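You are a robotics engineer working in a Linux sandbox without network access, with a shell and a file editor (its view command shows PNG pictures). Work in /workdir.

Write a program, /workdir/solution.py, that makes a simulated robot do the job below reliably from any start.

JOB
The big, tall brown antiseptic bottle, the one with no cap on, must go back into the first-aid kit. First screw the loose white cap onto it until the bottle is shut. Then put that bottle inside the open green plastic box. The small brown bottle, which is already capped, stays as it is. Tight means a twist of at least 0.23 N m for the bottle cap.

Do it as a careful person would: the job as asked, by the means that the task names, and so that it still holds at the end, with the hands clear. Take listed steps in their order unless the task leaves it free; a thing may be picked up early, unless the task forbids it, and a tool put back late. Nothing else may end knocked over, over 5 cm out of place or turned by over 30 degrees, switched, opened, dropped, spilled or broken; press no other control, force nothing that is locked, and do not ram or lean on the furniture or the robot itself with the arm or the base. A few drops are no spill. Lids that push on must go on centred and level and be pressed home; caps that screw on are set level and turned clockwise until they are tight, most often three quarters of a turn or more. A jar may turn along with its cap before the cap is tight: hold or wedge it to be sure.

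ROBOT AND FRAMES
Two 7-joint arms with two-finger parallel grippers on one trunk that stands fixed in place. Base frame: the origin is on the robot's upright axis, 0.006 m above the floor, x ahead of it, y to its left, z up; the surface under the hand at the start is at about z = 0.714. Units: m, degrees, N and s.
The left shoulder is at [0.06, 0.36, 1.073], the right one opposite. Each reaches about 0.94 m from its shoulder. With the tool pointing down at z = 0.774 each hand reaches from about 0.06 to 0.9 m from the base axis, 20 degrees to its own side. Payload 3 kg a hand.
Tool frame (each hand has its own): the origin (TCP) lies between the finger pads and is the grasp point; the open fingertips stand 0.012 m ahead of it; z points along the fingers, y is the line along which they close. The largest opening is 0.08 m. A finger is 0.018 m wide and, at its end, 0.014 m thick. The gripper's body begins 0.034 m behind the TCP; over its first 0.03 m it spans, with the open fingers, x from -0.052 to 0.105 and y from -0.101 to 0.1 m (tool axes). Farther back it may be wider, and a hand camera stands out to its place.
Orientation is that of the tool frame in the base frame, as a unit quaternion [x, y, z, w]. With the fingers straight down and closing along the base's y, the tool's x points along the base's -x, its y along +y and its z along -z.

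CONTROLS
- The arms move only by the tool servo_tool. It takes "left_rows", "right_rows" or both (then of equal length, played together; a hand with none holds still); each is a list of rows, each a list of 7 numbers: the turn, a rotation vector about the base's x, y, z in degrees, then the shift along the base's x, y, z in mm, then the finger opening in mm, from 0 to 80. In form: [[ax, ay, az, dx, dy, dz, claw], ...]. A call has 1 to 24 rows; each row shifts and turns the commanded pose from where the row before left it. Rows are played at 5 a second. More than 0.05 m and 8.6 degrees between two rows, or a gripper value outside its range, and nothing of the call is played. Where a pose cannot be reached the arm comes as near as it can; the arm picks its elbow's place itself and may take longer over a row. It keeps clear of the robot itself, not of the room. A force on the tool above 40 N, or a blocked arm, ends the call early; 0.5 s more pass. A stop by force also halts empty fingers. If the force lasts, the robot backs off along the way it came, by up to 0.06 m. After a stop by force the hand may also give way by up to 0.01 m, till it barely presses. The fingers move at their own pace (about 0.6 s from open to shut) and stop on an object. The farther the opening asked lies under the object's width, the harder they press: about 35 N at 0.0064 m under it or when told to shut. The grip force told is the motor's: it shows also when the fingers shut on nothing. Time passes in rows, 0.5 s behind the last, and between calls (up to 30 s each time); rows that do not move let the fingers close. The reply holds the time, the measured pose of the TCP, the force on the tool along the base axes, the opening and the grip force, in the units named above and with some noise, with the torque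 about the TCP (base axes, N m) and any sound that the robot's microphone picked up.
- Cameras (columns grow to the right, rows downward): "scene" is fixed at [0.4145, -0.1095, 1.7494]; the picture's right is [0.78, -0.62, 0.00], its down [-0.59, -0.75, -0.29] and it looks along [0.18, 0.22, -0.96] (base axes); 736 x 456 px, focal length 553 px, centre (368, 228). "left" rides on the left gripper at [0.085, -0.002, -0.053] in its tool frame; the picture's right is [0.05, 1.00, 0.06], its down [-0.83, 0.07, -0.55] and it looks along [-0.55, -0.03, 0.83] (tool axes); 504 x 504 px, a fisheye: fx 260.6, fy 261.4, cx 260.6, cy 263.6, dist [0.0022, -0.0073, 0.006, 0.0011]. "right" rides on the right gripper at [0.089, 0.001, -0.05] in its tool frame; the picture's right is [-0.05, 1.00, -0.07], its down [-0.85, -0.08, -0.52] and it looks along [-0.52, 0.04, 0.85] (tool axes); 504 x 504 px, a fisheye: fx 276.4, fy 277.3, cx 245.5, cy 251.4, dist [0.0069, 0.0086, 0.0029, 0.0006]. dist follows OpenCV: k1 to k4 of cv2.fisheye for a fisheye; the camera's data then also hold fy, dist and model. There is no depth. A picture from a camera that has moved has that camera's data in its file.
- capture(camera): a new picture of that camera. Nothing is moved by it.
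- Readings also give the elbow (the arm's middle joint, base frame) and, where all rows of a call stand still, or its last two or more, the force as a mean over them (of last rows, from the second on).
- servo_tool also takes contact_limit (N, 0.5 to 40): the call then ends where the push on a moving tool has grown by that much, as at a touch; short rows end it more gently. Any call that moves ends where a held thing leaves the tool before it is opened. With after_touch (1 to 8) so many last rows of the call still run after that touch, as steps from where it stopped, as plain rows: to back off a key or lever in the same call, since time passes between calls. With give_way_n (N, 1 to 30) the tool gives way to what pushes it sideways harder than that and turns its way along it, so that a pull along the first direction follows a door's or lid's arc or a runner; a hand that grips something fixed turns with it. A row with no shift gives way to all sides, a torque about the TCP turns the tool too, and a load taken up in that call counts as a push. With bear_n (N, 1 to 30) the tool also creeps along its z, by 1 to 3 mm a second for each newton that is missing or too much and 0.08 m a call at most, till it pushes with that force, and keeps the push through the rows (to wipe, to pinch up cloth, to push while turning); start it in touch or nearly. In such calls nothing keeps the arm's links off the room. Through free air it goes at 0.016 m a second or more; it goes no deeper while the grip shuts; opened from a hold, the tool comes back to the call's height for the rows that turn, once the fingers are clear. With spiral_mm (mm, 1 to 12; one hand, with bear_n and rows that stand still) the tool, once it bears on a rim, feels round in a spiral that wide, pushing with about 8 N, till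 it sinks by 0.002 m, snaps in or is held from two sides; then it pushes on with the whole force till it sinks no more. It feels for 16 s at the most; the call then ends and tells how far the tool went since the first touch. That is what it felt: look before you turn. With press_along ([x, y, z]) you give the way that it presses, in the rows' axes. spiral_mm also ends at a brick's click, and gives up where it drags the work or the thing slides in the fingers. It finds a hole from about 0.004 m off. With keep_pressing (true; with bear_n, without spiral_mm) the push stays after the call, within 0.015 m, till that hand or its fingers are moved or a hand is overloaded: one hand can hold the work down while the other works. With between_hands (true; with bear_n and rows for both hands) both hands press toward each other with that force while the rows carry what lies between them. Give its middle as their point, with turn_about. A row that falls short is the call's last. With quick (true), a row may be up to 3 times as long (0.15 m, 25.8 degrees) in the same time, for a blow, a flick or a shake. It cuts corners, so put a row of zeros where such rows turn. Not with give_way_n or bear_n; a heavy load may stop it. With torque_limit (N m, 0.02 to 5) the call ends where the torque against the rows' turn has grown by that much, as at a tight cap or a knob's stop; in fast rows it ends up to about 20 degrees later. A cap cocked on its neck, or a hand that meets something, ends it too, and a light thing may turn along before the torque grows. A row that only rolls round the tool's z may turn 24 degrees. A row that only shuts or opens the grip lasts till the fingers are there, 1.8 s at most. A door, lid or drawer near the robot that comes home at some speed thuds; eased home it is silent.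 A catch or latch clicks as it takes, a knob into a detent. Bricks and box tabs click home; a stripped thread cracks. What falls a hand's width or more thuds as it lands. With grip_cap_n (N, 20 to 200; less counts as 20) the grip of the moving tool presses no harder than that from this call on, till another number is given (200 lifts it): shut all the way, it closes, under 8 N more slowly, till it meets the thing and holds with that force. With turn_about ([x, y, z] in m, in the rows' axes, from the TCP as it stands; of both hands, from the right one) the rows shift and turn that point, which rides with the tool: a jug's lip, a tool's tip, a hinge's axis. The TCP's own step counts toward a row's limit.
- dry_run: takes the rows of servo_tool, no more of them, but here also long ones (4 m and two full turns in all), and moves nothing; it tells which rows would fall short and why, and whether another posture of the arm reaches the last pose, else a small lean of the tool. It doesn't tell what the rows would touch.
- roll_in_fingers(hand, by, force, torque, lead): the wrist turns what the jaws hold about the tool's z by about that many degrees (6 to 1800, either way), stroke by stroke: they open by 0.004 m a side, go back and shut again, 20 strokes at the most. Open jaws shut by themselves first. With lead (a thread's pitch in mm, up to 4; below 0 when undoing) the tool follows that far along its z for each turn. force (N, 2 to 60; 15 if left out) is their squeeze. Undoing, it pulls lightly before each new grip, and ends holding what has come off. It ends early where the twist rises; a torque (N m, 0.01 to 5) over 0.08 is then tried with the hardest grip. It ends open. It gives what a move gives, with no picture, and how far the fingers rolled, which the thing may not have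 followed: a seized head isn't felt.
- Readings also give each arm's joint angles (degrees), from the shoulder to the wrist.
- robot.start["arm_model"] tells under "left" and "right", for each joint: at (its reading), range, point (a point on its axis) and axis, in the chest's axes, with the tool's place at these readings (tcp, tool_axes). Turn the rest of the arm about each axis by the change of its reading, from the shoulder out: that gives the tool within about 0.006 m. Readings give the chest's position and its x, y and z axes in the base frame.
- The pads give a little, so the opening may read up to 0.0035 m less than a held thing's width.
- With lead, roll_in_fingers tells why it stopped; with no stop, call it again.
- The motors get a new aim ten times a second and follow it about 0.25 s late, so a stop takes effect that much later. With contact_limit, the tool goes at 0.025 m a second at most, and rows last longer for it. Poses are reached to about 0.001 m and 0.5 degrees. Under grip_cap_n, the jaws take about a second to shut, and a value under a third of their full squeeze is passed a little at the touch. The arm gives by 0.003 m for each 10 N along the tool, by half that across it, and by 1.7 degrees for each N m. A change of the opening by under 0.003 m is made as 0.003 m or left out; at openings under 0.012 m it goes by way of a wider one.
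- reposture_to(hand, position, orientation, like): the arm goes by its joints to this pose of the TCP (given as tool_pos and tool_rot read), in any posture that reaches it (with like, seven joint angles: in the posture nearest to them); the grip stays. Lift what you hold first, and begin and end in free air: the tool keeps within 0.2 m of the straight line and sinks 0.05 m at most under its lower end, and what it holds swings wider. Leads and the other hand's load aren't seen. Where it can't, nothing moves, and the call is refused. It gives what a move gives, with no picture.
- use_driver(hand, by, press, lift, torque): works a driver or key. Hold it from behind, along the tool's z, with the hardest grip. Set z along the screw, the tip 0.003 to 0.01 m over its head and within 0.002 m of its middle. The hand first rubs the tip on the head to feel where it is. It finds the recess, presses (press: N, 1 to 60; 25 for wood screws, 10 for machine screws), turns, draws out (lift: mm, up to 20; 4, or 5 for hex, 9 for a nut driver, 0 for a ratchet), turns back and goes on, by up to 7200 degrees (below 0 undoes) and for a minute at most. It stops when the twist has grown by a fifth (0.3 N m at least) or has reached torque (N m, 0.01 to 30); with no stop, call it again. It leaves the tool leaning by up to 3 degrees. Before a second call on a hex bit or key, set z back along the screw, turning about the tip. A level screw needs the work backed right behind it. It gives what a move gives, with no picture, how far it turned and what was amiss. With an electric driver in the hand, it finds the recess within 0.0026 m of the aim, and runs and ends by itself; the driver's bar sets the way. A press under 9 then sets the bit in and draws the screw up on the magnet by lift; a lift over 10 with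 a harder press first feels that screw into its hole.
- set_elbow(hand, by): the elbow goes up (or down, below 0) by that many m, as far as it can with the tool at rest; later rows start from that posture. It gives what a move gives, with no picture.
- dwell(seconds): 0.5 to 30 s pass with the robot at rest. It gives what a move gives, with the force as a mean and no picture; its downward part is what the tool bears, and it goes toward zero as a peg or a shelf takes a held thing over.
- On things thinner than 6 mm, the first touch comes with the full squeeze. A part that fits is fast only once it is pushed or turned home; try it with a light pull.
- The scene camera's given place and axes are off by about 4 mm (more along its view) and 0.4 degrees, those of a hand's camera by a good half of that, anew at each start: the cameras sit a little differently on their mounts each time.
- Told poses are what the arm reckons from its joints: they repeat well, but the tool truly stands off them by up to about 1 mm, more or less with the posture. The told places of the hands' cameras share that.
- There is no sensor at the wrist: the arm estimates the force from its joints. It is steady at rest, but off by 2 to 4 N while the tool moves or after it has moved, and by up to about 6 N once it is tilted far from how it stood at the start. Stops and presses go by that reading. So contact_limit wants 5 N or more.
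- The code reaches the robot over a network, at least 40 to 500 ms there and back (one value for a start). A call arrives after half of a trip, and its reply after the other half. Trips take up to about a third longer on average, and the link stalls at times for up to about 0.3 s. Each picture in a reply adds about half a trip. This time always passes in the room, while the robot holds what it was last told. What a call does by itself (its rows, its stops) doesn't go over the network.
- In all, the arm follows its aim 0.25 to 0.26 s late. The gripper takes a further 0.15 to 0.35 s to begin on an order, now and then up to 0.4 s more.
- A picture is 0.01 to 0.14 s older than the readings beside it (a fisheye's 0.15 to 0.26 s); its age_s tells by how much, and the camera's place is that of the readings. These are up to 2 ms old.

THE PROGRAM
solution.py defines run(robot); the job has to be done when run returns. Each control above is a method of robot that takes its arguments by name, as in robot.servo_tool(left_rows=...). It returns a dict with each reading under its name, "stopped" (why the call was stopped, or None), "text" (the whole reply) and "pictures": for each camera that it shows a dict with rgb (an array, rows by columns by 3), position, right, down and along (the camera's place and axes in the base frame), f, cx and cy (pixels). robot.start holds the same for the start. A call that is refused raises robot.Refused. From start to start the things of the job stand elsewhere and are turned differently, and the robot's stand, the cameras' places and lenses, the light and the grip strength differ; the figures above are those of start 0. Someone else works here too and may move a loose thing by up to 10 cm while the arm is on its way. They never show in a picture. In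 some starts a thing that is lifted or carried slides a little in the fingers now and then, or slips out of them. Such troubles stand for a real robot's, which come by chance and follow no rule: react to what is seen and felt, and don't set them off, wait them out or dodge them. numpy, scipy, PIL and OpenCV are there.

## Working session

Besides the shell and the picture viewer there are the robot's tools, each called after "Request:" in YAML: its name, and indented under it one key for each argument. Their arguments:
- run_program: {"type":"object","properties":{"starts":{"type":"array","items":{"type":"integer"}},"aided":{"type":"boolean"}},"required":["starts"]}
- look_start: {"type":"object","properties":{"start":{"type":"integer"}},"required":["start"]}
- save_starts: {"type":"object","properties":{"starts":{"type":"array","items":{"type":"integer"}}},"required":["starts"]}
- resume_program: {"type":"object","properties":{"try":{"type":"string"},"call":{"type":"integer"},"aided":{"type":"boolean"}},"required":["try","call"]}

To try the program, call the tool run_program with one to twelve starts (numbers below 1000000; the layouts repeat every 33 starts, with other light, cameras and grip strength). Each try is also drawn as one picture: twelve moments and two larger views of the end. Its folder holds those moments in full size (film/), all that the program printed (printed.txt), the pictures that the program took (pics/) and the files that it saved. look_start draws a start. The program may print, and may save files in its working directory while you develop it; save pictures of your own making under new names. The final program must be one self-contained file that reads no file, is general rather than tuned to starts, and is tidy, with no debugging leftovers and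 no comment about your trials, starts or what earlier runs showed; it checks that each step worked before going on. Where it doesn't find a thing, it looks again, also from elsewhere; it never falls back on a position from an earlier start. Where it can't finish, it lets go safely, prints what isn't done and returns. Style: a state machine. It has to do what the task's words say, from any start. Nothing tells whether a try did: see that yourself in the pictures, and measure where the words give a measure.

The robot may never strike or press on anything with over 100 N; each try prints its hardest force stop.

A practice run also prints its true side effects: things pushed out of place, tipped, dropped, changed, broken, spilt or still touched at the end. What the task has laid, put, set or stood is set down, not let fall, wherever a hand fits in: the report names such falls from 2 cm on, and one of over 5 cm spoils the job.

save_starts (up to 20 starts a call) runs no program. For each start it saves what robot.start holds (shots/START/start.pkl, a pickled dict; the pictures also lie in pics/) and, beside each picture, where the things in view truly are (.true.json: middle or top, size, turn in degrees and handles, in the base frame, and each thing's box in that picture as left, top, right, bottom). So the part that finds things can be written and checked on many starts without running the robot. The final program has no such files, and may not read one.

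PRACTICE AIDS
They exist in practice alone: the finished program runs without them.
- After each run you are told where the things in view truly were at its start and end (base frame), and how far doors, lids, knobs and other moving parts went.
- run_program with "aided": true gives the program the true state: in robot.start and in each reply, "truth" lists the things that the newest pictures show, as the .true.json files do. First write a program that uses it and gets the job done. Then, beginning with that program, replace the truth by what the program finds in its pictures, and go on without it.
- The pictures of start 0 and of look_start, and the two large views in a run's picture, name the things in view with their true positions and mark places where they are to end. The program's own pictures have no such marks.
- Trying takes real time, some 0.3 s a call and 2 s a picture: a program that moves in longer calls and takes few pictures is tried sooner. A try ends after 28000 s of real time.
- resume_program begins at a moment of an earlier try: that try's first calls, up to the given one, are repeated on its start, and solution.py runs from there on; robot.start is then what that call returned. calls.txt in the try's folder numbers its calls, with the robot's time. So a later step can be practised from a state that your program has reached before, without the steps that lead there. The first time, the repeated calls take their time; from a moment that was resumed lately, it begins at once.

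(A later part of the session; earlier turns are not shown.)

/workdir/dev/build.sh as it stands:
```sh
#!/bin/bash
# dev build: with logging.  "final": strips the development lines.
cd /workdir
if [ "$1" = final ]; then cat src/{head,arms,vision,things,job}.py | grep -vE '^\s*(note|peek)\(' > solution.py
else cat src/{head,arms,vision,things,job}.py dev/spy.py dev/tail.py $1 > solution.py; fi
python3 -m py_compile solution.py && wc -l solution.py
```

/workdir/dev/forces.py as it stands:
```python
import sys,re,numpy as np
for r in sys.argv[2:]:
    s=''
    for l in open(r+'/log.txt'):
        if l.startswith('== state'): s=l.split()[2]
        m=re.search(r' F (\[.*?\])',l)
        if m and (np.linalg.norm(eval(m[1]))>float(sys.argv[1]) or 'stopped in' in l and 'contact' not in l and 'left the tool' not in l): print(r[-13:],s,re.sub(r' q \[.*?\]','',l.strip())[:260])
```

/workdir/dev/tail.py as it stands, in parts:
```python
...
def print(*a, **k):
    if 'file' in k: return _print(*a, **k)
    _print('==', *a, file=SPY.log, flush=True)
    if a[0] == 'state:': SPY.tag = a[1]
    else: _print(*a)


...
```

View /workdir/runs/056_start5000/film.png

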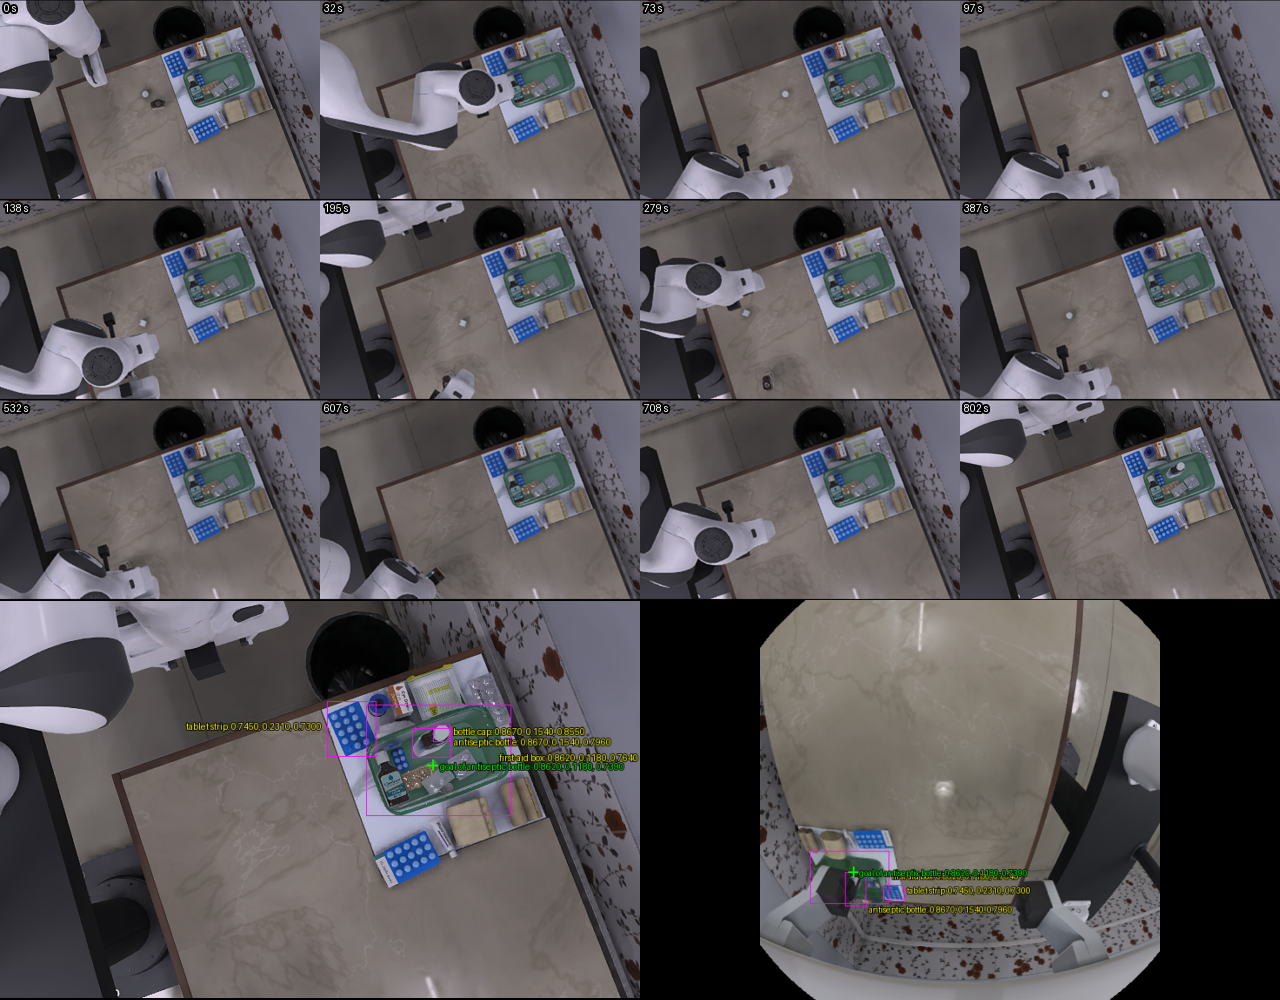

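```bash
cd /workdir && dev/build.sh && cat dev/spy.py dev/tail.py | head -70; awk '{t=$2; d=t-p; p=t; printf "%s:%s:%.1f:%s  ", $1, t, d, substr($4,1,3); if (NR%10==0) print ""}' runs/056_start5000/calls.txt | sed -n 36,56p; ls runs/056_start5000/pics | grep png | tr '\n' ' '
```

```text
1335 solution.py


import pickle, time
class Spy:
    """Development wrapper: logs every call and keeps every picture with its readings."""
    def __init__(s, robot):
        s.r = robot; s.start = robot.start; s.Refused = robot.Refused; s.last = dict(robot.start); s.n = 0; s.k = 0; s.tag = ''
        s.log = open('log.txt', 'w')
    def __getattr__(s, name):
        def f(**k):
            r = getattr(s.r, name)(**k); s.k += 1
            s.last.update({a: b for a, b in r.items() if a != 'pictures'})
            if name == 'dry_run': print(s.k, 'dry', list(k), r['text'][:300].replace('\n', ' '), file=s.log, flush=True)
            elif name == 'capture':
                s.n += 1; pickle.dump({**s.last, **r}, open(f"snap{s.n:02d}_{k['camera']}_{s.tag}.pkl", 'wb'))
                T = [(t['name'][:3], t['centre'], t['yaw'], t['tilt']) for t in r.get('truth', []) if t['name'] == 'bottle cap' and t['centre'][0] < .66 or t['name'] == 'antiseptic bottle' and t['size'][2] > .12]
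                print(s.k, 'capture', s.n, k['camera'], s.tag, T, file=s.log, flush=True)
            else:
                h = k.get('hand') or ('left' if 'left_rows' in k else 'right'); l = s.last; o = 'left' if h == 'right' else 'right'
                extra = [x[:150] for x in r['text'].split('\n') if not x.startswith(('t:', 'left_', 'right_', 'chest', 'left joints', 'right joints'))]
                print(s.k, l['t'], name[:5], h[0], {a[:7]: b for a, b in k.items() if np.isscalar(b) and a != 'hand'}, l[h + '_tool_pos'], 'F', l[h + '_wrist_force'], 'Tz', l[h + '_torque'][2], l[o + '_torque'][2], 'w', l[h + '_gripper_width'], l[h + '_grip_force'], 'q', [int(x) for x in l[h + '_joint angles']], extra or '', file=s.log, flush=True)
            return r
        return f


def note(*a):
    t = ' '.join(x if isinstance(x, str) else str(np.round(np.array(x, float), 4).tolist()) for x in a)
    print('   ##', t, file=SPY.log, flush=True)


def peek(hand):
    SPY.capture(camera=hand.name)


_print = print
def print(*a, **k):
    if 'file' in k: return _print(*a, **k)
    _print('==', *a, file=SPY.log, flush=True)
    if a[0] == 'state:': SPY.tag = a[1]
    else: _print(*a)


def run(robot):
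    global SPY
    SPY = Spy(robot)
    Job(SPY).run()
351:489.3:1.2:ser  352:491.7:2.4:ser  353:493.3:1.6:ser  354:496.3:3.0:ser  355:497.5:1.2:ser  356:499.7:2.2:ser  357:501.2:1.5:ser  358:504.2:3.0:ser  359:505.2:1.0:ser  360:507.4:2.2:ser  
361:508.9:1.5:ser  362:511.9:3.0:ser  363:512.9:1.0:ser  364:515.1:2.2:ser  365:516.8:1.7:ser  366:519.8:3.0:ser  367:521.0:1.2:ser  368:522.2:1.2:ser  369:523.8:1.6:ser  370:525.3:1.5:ser  
371:526.3:1.0:dwe  372:526.4:0.1:cap  373:529.3:2.9:ser  374:530.3:1.0:dwe  375:530.4:0.1:cap  376:532.2:1.8:ser  377:533.3:1.1:dwe  378:533.4:0.1:cap  379:534.3:0.9:ser  380:535.5:1.2:ser  
381:536.7:1.2:ser  382:538.1:1.4:ser  383:540.6:2.5:ser  384:541.4:0.8:ser  385:545.5:4.1:ser  386:546.3:0.8:ser  387:547.4:1.1:dwe  388:547.5:0.1:cap  389:547.7:0.2:dry  390:548.5:0.8:ser  
391:551.5:3.0:ser  392:552.5:1.0:ser  393:553.5:1.0:dwe  394:553.6:0.1:cap  395:554.7:1.1:ser  396:556.7:2.0:ser  397:557.9:1.2:ser  398:559.6:1.7:ser  399:561.0:1.4:ser  400:562.1:1.1:ser  
401:563.5:1.4:ser  402:564.9:1.4:ser  403:566.7:1.8:ser  404:567.8:1.1:dwe  405:567.9:0.1:cap  406:569.7:1.8:ser  407:570.8:1.1:dwe  408:570.9:0.1:cap  409:571.7:0.8:ser  410:574.1:2.4:ser  
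411:575.2:1.1:dwe  412:575.3:0.1:cap  413:576.4:1.1:dwe  414:576.5:0.1:cap  415:576.6:0.1:cap  416:584.8:8.2:ser  417:585.8:1.0:ser  418:586.9:1.1:dwe  419:587.0:0.1:cap  420:589.6:2.6:ser  
421:590.7:1.1:dwe  422:590.8:0.1:cap  423:593.4:2.6:ser  424:594.5:1.1:dwe  425:594.5:0.0:cap  426:598.2:3.7:ser  427:600.9:2.7:ser  428:601.0:0.1:dry  429:604.8:3.8:ser  430:606.3:1.5:ser  
431:607.3:1.0:ser  432:609.3:2.0:ser  433:610.5:1.2:ser  434:612.1:1.6:ser  435:613.4:1.3:ser  436:614.7:1.3:ser  437:620.1:5.4:ser  438:622.1:2.0:ser  439:622.9:0.8:ser  440:624.0:1.1:ser  
441:628.1:4.1:ser  442:629.3:1.2:ser  443:631.0:1.7:ser  444:631.8:0.8:ser  445:633.2:1.4:ser  446:636.0:2.8:ser  447:637.1:1.1:dwe  448:637.1:0.0:cap  449:638.3:1.2:dwe  450:638.4:0.1:cap  
451:638.5:0.1:cap  452:647.1:8.6:ser  453:648.1:1.0:ser  454:649.2:1.1:dwe  455:649.3:0.1:cap  456:651.9:2.6:ser  457:653.0:1.1:dwe  458:653.1:0.1:cap  459:655.7:2.6:ser  460:656.8:1.1:dwe  
461:656.9:0.1:cap  462:660.8:3.9:ser  463:664.2:3.4:ser  464:664.3:0.1:dry  465:667.0:2.7:ser  466:668.4:1.4:ser  467:669.4:1.0:ser  468:671.2:1.8:ser  469:672.4:1.2:ser  470:673.9:1.5:ser  
471:675.3:1.4:ser  472:676.2:0.9:ser  473:677.3:1.1:ser  474:678.3:1.0:ser  475:679.3:1.0:ser  476:680.4:1.1:ser  477:681.4:1.0:ser  478:682.2:0.8:ser  479:683.2:1.0:ser  480:684.4:1.2:ser  
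481:685.8:1.4:ser  482:687.0:1.2:ser  483:689.6:2.6:ser  484:692.4:2.8:rep  485:695.4:3.0:ser  486:696.5:1.1:dwe  487:696.5:0.0:cap  488:699.2:2.7:ser  489:700.2:1.0:dwe  490:700.3:0.1:cap  
491:703.3:3.0:ser  492:704.4:1.1:dwe  493:704.5:0.1:cap  494:706.4:1.9:ser  495:707.4:1.0:dwe  496:707.5:0.1:cap  497:707.8:0.3:dry  498:710.8:3.0:ser  499:711.9:1.1:dwe  500:712.0:0.1:cap  
501:713.5:1.5:ser  502:715.3:1.8:ser  503:716.3:1.0:ser  504:717.9:1.6:ser  505:719.2:1.3:ser  506:720.8:1.6:ser  507:725.8:5.0:ser  508:726.6:0.8:ser  509:729.8:3.2:ser  510:730.9:1.1:ser  
511:731.7:0.8:ser  512:733.3:1.6:ser  513:734.3:1.0:ser  514:735.4:1.1:dwe  515:735.5:0.1:cap  516:737.4:1.9:ser  517:738.5:1.1:dwe  518:738.6:0.1:cap  519:741.4:2.8:ser  520:742.5:1.1:dwe  
521:742.6:0.1:cap  522:744.6:2.0:ser  523:745.7:1.1:dwe  524:745.8:0.1:cap  525:746.8:1.0:ser  526:750.7:3.9:ser  527:751.5:0.8:ser  528:752.6:1.1:dwe  529:752.8:0.2:cap  530:752.9:0.1:dry  
531:753.7:0.8:ser  532:756.7:3.0:ser  533:757.5:0.8:ser  534:758.6:1.1:dwe  535:758.7:0.1:cap  536:760.2:1.5:ser  537:762.2:2.0:ser  538:763.4:1.2:ser  539:765.0:1.6:ser  540:766.3:1.3:ser  
541:767.9:1.6:ser  542:773.4:5.5:ser  543:778.7:5.3:ser  544:781.8:3.1:ser  545:782.8:1.0:dwe  546:782.9:0.1:cap  547:783.8:0.9:ser  548:785.4:1.6:ser  549:789.5:4.1:ser  550:790.7:1.2:ser  
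551:791.5:0.8:ser  552:792.9:1.4:ser  553:794.2:1.3:ser  554:795.3:1.1:dwe  555:795.3:0.0:cap  556:796.8:1.5:ser  557:800.4:3.6:ser  558:801.9:1.5:rep  000_left.png 000_right.png 000_scene.png 003_left.png 007_right.png 011_left.png 014_right.png 015_scene.png 020_left.png 023_left.png 027_left.png 032_left.png 035_left.png 039_left.png 042_left.png 047_left.png 067_left.png 070_left.png 074_left.png 077_left.png 082_left.png 086_left.png 098_left.png 101_left.png 105_left.png 109_left.png 113_left.png 116_left.png 120_left.png 140_left.png 143_left.png 147_left.png 156_right.png 173_right.png 176_right.png 180_right.png 183_right.png 207_left.png 210_left.png 213_left.png 233_left.png 237_left.png 240_left.png 264_left.png 268_left.png 271_left.png 278_right.png 297_left.png 300_left.png 303_left.png 306_left.png 310_left.png 313_left.png 324_left.png 327_left.png 330_left.png 335_left.png 338_left.png 341_left.png 344_left.png 362_left.png 368_left.png 371_left.png 375_left.png 416_left.png 419_left.png 423_left.png 433_left.png 439_left.png 451_left.png 454_left.png 458_left.png 460_right.png 461_scene.png 465_right.png 468_right.png 471_right.png 495_left.png 497_right.png 498_scene.png 502_left.png 505_left.png 508_left.png 535_left.png 538_left.png 541_left.png 544_left.png 549_left.png 564_left.png 567_left.png 570_left.png 574_left.png 579_left.png 585_left.png 596_left.png 606_left.png 
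```

Request:
run_program:
  starts: [5000]

```text
start 5000: the program ran to its end; ended at 332 s after 238 calls; force stops 0; side effects: none; picture: runs/057_start5000/film.png
truly, at the start (base frame, m): antiseptic bottle middle [0.631, 0.104, 0.793], turned 171.0 degrees; first-aid box middle [0.862, 0.118, 0.764], turned -88.0 degrees; bottle cap middle [0.599, 0.157, 0.737], turned -104.0 degrees; tablet strip middle [0.745, 0.231, 0.73], turned 6.0 degrees; bottle cap middle [0.779, 0.159, 0.742], turned 2.0 degrees; tape spool middle [0.804, 0.256, 0.74], turned -88.0 degrees; short tablet strip middle [0.799, 0.174, 0.745], turned 91.0 degrees; tablet strip middle [0.773, -0.034, 0.74], turned -82.0 degrees; antiseptic bottle middle [0.78, 0.116, 0.742], turned 2.0 degrees; plaster pack middle [0.762, -0.034, 0.732], turned -82.0 degrees
truly, at the end (base frame, m): antiseptic bottle middle [0.865, 0.154, 0.796], turned 3.0 degrees; first-aid box middle [0.862, 0.118, 0.764], turned -88.0 degrees; bottle cap middle [0.865, 0.154, 0.855], turned 169.0 degrees; tablet strip middle [0.745, 0.231, 0.73], turned 6.0 degrees
The load has slipped out of the left hand.
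The cap took a twist of 0.43 N m.
Done: the bottle is shut and in the box.
```

```bash
cd /workdir && cp dev/final_v5.py solution.py && awk '{t=$2; d=t-p; p=t; if (NR%10==1) printf "%d (%s): ", $1, t; printf "%.1f%s ", d, ($4=="servo_tool"?"":substr($4,1,3)); if (NR%10==0) print ""}' runs/056_start5000/calls.txt | sed -n 4,36p; python3 dev/forces.py 15 runs/057_start5000
```

```text
31 (39.0): 2.9 1.1dwe 0.1cap 1.8 1.1dwe 0.1cap 0.3dry 2.8 1.1dwe 0.1cap 
41 (48.5): 1.0 1.8 1.2 1.4 1.2 1.6 5.4 2.3 0.8 3.3 
51 (68.5): 1.0 0.8 1.4 1.5 1.1dwe 0.0cap 2.0 1.1dwe 0.1cap 2.8 
61 (80.4): 1.1dwe 0.1cap 1.8 1.1dwe 0.1cap 1.2 2.4 1.1dwe 0.1cap 1.2 
71 (90.6): 1.1dwe 0.1cap 1.4 2.0 1.2 1.5 1.3 0.8 0.9 1.8 
81 (102.7): 1.1dwe 0.1cap 2.8 1.1dwe 0.1cap 1.8 1.1dwe 0.1cap 0.9 2.0 
91 (113.8): 1.1dwe 0.0cap 1.9 1.1dwe 0.1cap 2.8 1.1dwe 0.1cap 1.8 1.1dwe 
101 (123.9): 0.1cap 1.7 0.8 1.0 1.6 1.3 2.0 2.8 1.0 1.6 
111 (138.4): 0.7 1.6 1.2 1.2 2.4 2.6 1.1dwe 0.1cap 2.6 1.1dwe 
121 (152.3): 0.0cap 2.7 1.1dwe 0.0cap 1.8 2.6 2.0rep 0.1dry 3.1 1.5 
131 (168.3): 1.1dwe 0.1cap 1.1 2.0 1.2 1.7 1.4 1.5 1.8 0.7 
141 (183.2): 3.4 1.2 0.8 1.6 1.5 1.2dwe 0.1cap 1.8 1.1dwe 0.1cap 
151 (195.4): 2.8 1.1dwe 0.1cap 1.8 1.1dwe 0.2cap 1.0 2.3 0.1dry 2.9 
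161 (208.2): 2.2 1.0 2.0 1.1 1.5 1.2 1.5 5.3 1.8 0.8 
171 (225.4): 1.0 3.9 1.2 1.4 4.8 1.3dwe 0.1cap 2.6 1.1dwe 0.1cap 
181 (244.6): 2.7 1.0dwe 0.1cap 0.9dry 1.2 1.5 1.9 1.3 1.6 1.3 
191 (257.3): 1.9 5.4 2.0 0.8 0.9 3.8 1.6 1.4 1.6 1.1dwe 
201 (276.0): 0.1cap 2.6 1.1dwe 0.1cap 2.6 1.1dwe 0.1cap 1.7 2.6 2.0 
211 (291.2): 1.3 1.0 2.0 1.2 1.6 1.3 1.4 4.2 0.8 2.8 
221 (308.7): 1.2 1.5 1.6 2.4 4.6rep 2.6 1.1 1.1dwe 0.1cap 2.6 
231 (327.4): 1.1dwe 0.0cap 2.7 1.1dwe 0.1cap 1.7 2.6 0.1dry 3.0 0.7 
241 (340.5): 1.1dwe 0.1cap 1.9 2.0 1.2 1.7 1.4 1.3 1.6 0.8 
251 (355.9): 3.4 1.0 0.8 1.7 1.1 2.4 3.5 1.1dwe 0.2cap 2.6 
261 (371.4): 1.1dwe 0.1cap 2.9 1.0dwe 0.1cap 1.9 1.1dwe 0.1cap 1.0 2.4 
271 (383.1): 1.1dwe 0.1cap 1.2 1.1dwe 0.1cap 1.4 1.8 1.2 1.8 1.3 
281 (393.9): 0.8 0.8 1.9 1.2dwe 0.1cap 2.8 1.1dwe 0.1cap 2.0 1.0dwe 
291 (405.0): 0.1cap 0.9 1.8 1.1dwe 0.1cap 2.0 1.1dwe 0.0cap 2.9 1.1dwe 
301 (416.0): 0.0cap 1.9 1.0dwe 0.1cap 1.7 0.8 0.8 0.8 0.8 1.2 
311 (426.7): 1.6 1.3 2.0 2.4 1.0 0.8 0.8 0.8 0.9 1.1dwe 
321 (437.8): 0.0cap 4.5 1.1 1.6 2.0 1.1dwe 0.1cap 2.8 1.1dwe 0.1cap 
331 (454.0): 1.8 1.1dwe 0.0cap 1.8 0.8 0.8 1.3 3.3 1.2 2.5 
341 (468.3): 1.5 3.2 1.2 2.4 1.4 3.2 1.2 2.3 1.6 3.3 
351 (489.3): 1.2 2.4 1.6 3.0 1.2 2.2 1.5 3.0 1.0 2.2 
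```

```bash
cd /workdir && cat > dev/readings.py <<'E'
def run(robot):
    s = robot.start
    print("stopped:", s.get("stopped"))
    for h in ("left", "right"):
        print(h, s[h + "_tool_pos"], s[h + "_wrist_force"], s[h + "_gripper_width"])
E
cp dev/readings.py solution.py
```

```text
(no output)
```

Request:
resume_program:
  try: "056_start5000"
  call: 398

```text
start 5000: the program ran to its end; ended at 560 s after 0 calls; force stops 1, the hardest at 40 N; side effects: antiseptic big/cap is still touched; picture: runs/058_start5000/film.png
truly, at the start (base frame, m): antiseptic bottle middle [0.631, 0.104, 0.793], turned 171.0 degrees; first-aid box middle [0.862, 0.118, 0.764], turned -88.0 degrees; bottle cap middle [0.599, 0.157, 0.737], turned -104.0 degrees; tablet strip middle [0.745, 0.231, 0.73], turned 6.0 degrees; bottle cap middle [0.779, 0.159, 0.742], turned 2.0 degrees; tape spool middle [0.804, 0.256, 0.74], turned -88.0 degrees; short tablet strip middle [0.799, 0.174, 0.745], turned 91.0 degrees; tablet strip middle [0.773, -0.034, 0.74], turned -82.0 degrees; antiseptic bottle middle [0.78, 0.116, 0.742], turned 2.0 degrees; plaster pack middle [0.762, -0.034, 0.732], turned -82.0 degrees
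truly, at the end (base frame, m): antiseptic bottle middle [0.451, -0.078, 0.793], turned 88.0 degrees; first-aid box middle [0.862, 0.118, 0.764], turned -88.0 degrees; bottle cap middle [0.45, -0.078, 0.852], turned -137.0 degrees; plaster pack middle [0.762, -0.034, 0.732], turned -82.0 degrees; tablet strip middle [0.773, -0.034, 0.74], turned -82.0 degrees; antiseptic bottle middle [0.78, 0.116, 0.742], turned 2.0 degrees; tube cap middle [0.847, -0.052, 0.737], turned 8.0 degrees; ointment tube middle [0.842, -0.016, 0.732], turned 8.0 degrees; bottle cap middle [0.779, 0.159, 0.742], turned 2.0 degrees; medicine spoon middle [0.834, 0.065, 0.733], turned -87.0 degrees; cut tablet strip middle [0.812, 0.146, 0.732], turned -88.0 degrees; tablet strip middle [0.745, 0.231, 0.73], turned 6.0 degrees; short tablet strip middle [0.799, 0.174, 0.745], turned 91.0 degrees; vitamin strip middle [0.84, 0.104, 0.733], turned -87.0 degrees
stopped: None
left [0.449, -0.0797, 0.8544] [-1.3, 0.2, -0.7] 0.0229
right [0.561, -0.359, 1.1238] [1.6, -0.4, -2.7] 0.0801
```

```bash
cd /workdir && cp dev/final_v5.py solution.py
```

```text
(no output)
```

```bash
cd /workdir && cp dev/readings.py solution.py
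```

```text
(no output)
```

Request:
resume_program:
  try: "056_start5000"
  call: 44

```text
start 5000: the program ran to its end; ended at 53 s after 0 calls; force stops 1, the hardest at 40 N; side effects: the hand isn't clear of antiseptic big; picture: runs/059_start5000/film.png
truly, at the start (base frame, m): antiseptic bottle middle [0.631, 0.104, 0.793], turned 171.0 degrees; first-aid box middle [0.862, 0.118, 0.764], turned -88.0 degrees; bottle cap middle [0.599, 0.157, 0.737], turned -104.0 degrees; tablet strip middle [0.745, 0.231, 0.73], turned 6.0 degrees; bottle cap middle [0.779, 0.159, 0.742], turned 2.0 degrees; tape spool middle [0.804, 0.256, 0.74], turned -88.0 degrees; short tablet strip middle [0.799, 0.174, 0.745], turned 91.0 degrees; tablet strip middle [0.773, -0.034, 0.74], turned -82.0 degrees; antiseptic bottle middle [0.78, 0.116, 0.742], turned 2.0 degrees; plaster pack middle [0.762, -0.034, 0.732], turned -82.0 degrees
truly, at the end (base frame, m): antiseptic bottle middle [0.631, 0.104, 0.793], turned 171.0 degrees; first-aid box middle [0.862, 0.118, 0.764], turned -88.0 degrees; bottle cap middle [0.599, 0.157, 0.737], turned -104.0 degrees; antiseptic bottle middle [0.78, 0.116, 0.742], turned 2.0 degrees; bottle cap middle [0.779, 0.159, 0.742], turned 2.0 degrees; tablet strip middle [0.745, 0.231, 0.73], turned 6.0 degrees; short tablet strip middle [0.799, 0.174, 0.745], turned 91.0 degrees; cut tablet strip middle [0.812, 0.146, 0.732], turned -88.0 degrees; plaster pack middle [0.762, -0.034, 0.732], turned -82.0 degrees; tablet strip middle [0.773, -0.034, 0.74], turned -82.0 degrees; vitamin strip middle [0.84, 0.104, 0.733], turned -87.0 degrees; cotton wool wad middle [0.821, 0.2, 0.736]; medicine spoon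 middle [0.834, 0.065, 0.733], turned -87.0 degrees; tape spool middle [0.804, 0.256, 0.74], turned -88.0 degrees; empty foil wrapper middle [0.866, 0.087, 0.736], its own corners [[0.834, 0.093, 0.736], [0.844, 0.063, 0.736], [0.899, 0.082, 0.735], [0.889, 0.111, 0.735]], 100% lying open; ointment tube middle [0.842, -0.016, 0.732], turned 8.0 degrees
stopped: stopped in row 1 (left hand): the force on the tool passed its limit at 40 N (the readings are from after the stop); the commanded pose is now the measured one
left [0.6302, 0.1037, 0.8503] [-0.8, -1.1, 2.1] 0.0174
right [0.5603, -0.3599, 1.12] [2.3, -0.5, -0.3] 0.0801
```

Request:
resume_program:
  try: "056_start5000"
  call: 136

```text
start 5000: the program ran to its end; ended at 174 s after 0 calls; force stops 1, the hardest at 40 N; side effects: antiseptic big/cap is still touched; picture: runs/060_start5000/film.png
truly, at the start (base frame, m): antiseptic bottle middle [0.631, 0.104, 0.793], turned 171.0 degrees; first-aid box middle [0.862, 0.118, 0.764], turned -88.0 degrees; bottle cap middle [0.599, 0.157, 0.737], turned -104.0 degrees; tablet strip middle [0.745, 0.231, 0.73], turned 6.0 degrees; bottle cap middle [0.779, 0.159, 0.742], turned 2.0 degrees; tape spool middle [0.804, 0.256, 0.74], turned -88.0 degrees; short tablet strip middle [0.799, 0.174, 0.745], turned 91.0 degrees; tablet strip middle [0.773, -0.034, 0.74], turned -82.0 degrees; antiseptic bottle middle [0.78, 0.116, 0.742], turned 2.0 degrees; plaster pack middle [0.762, -0.034, 0.732], turned -82.0 degrees
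truly, at the end (base frame, m): antiseptic bottle middle [0.451, -0.08, 0.793], turned 89.0 degrees; first-aid box middle [0.862, 0.118, 0.764], turned -88.0 degrees; bottle cap middle [0.451, -0.08, 0.856], turned -88.0 degrees; plaster pack middle [0.762, -0.034, 0.732], turned -82.0 degrees; tablet strip middle [0.773, -0.034, 0.74], turned -82.0 degrees; antiseptic bottle middle [0.78, 0.116, 0.742], turned 2.0 degrees; tube cap middle [0.847, -0.052, 0.737], turned 8.0 degrees; ointment tube middle [0.842, -0.016, 0.732], turned 8.0 degrees; bottle cap middle [0.779, 0.159, 0.742], turned 2.0 degrees; medicine spoon middle [0.834, 0.065, 0.733], turned -87.0 degrees; tablet strip middle [0.745, 0.231, 0.73], turned 6.0 degrees; cut tablet strip middle [0.812, 0.146, 0.732], turned -88.0 degrees; short tablet strip middle [0.799, 0.174, 0.745], turned 91.0 degrees; vitamin strip middle [0.84, 0.104, 0.733], turned -87.0 degrees
stopped: None
left [0.56, 0.3, 1.1198] [0.9, 0.0, -0.6] 0.0801
right [0.4509, -0.0789, 0.85] [1.3, -0.2, -2.0] 0.0229
```

Request:
resume_program:
  try: "056_start5000"
  call: 246

```text
start 5000: the program ran to its end; ended at 348 s after 0 calls; force stops 0; side effects: antiseptic big/cap is still touched; picture: runs/061_start5000/film.png
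truly, at the start (base frame, m): antiseptic bottle middle [0.631, 0.104, 0.793], turned 171.0 degrees; first-aid box middle [0.862, 0.118, 0.764], turned -88.0 degrees; bottle cap middle [0.599, 0.157, 0.737], turned -104.0 degrees; tablet strip middle [0.745, 0.231, 0.73], turned 6.0 degrees; bottle cap middle [0.779, 0.159, 0.742], turned 2.0 degrees; tape spool middle [0.804, 0.256, 0.74], turned -88.0 degrees; short tablet strip middle [0.799, 0.174, 0.745], turned 91.0 degrees; tablet strip middle [0.773, -0.034, 0.74], turned -82.0 degrees; antiseptic bottle middle [0.78, 0.116, 0.742], turned 2.0 degrees; plaster pack middle [0.762, -0.034, 0.732], turned -82.0 degrees
truly, at the end (base frame, m): antiseptic bottle middle [0.451, -0.121, 0.793], turned 90.0 degrees; first-aid box middle [0.862, 0.118, 0.764], turned -88.0 degrees; bottle cap middle [0.451, -0.121, 0.856], turned -88.0 degrees; plaster pack middle [0.762, -0.034, 0.732], turned -82.0 degrees; tablet strip middle [0.773, -0.034, 0.74], turned -82.0 degrees; antiseptic bottle middle [0.78, 0.116, 0.742], turned 2.0 degrees; tube cap middle [0.847, -0.052, 0.737], turned 8.0 degrees; ointment tube middle [0.842, -0.016, 0.732], turned 8.0 degrees; tablet strip middle [0.745, 0.231, 0.73], turned 6.0 degrees; bottle cap middle [0.779, 0.159, 0.742], turned 2.0 degrees; medicine spoon middle [0.834, 0.065, 0.733], turned -87.0 degrees
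stopped: None
left [0.5598, 0.2997, 1.12] [1.0, 0.6, 0.2] 0.0796
right [0.451, -0.1195, 0.8501] [-0.3, -0.2, -4.0] 0.0227
```

```bash
cd /workdir && cp dev/final_v5.py solution.py
```

```text
(no output)
```

```bash
cd /workdir && cmp solution.py runs/056_start5000/solution.py && echo "same file as in run 056"
```

```text
same file as in run 056
```

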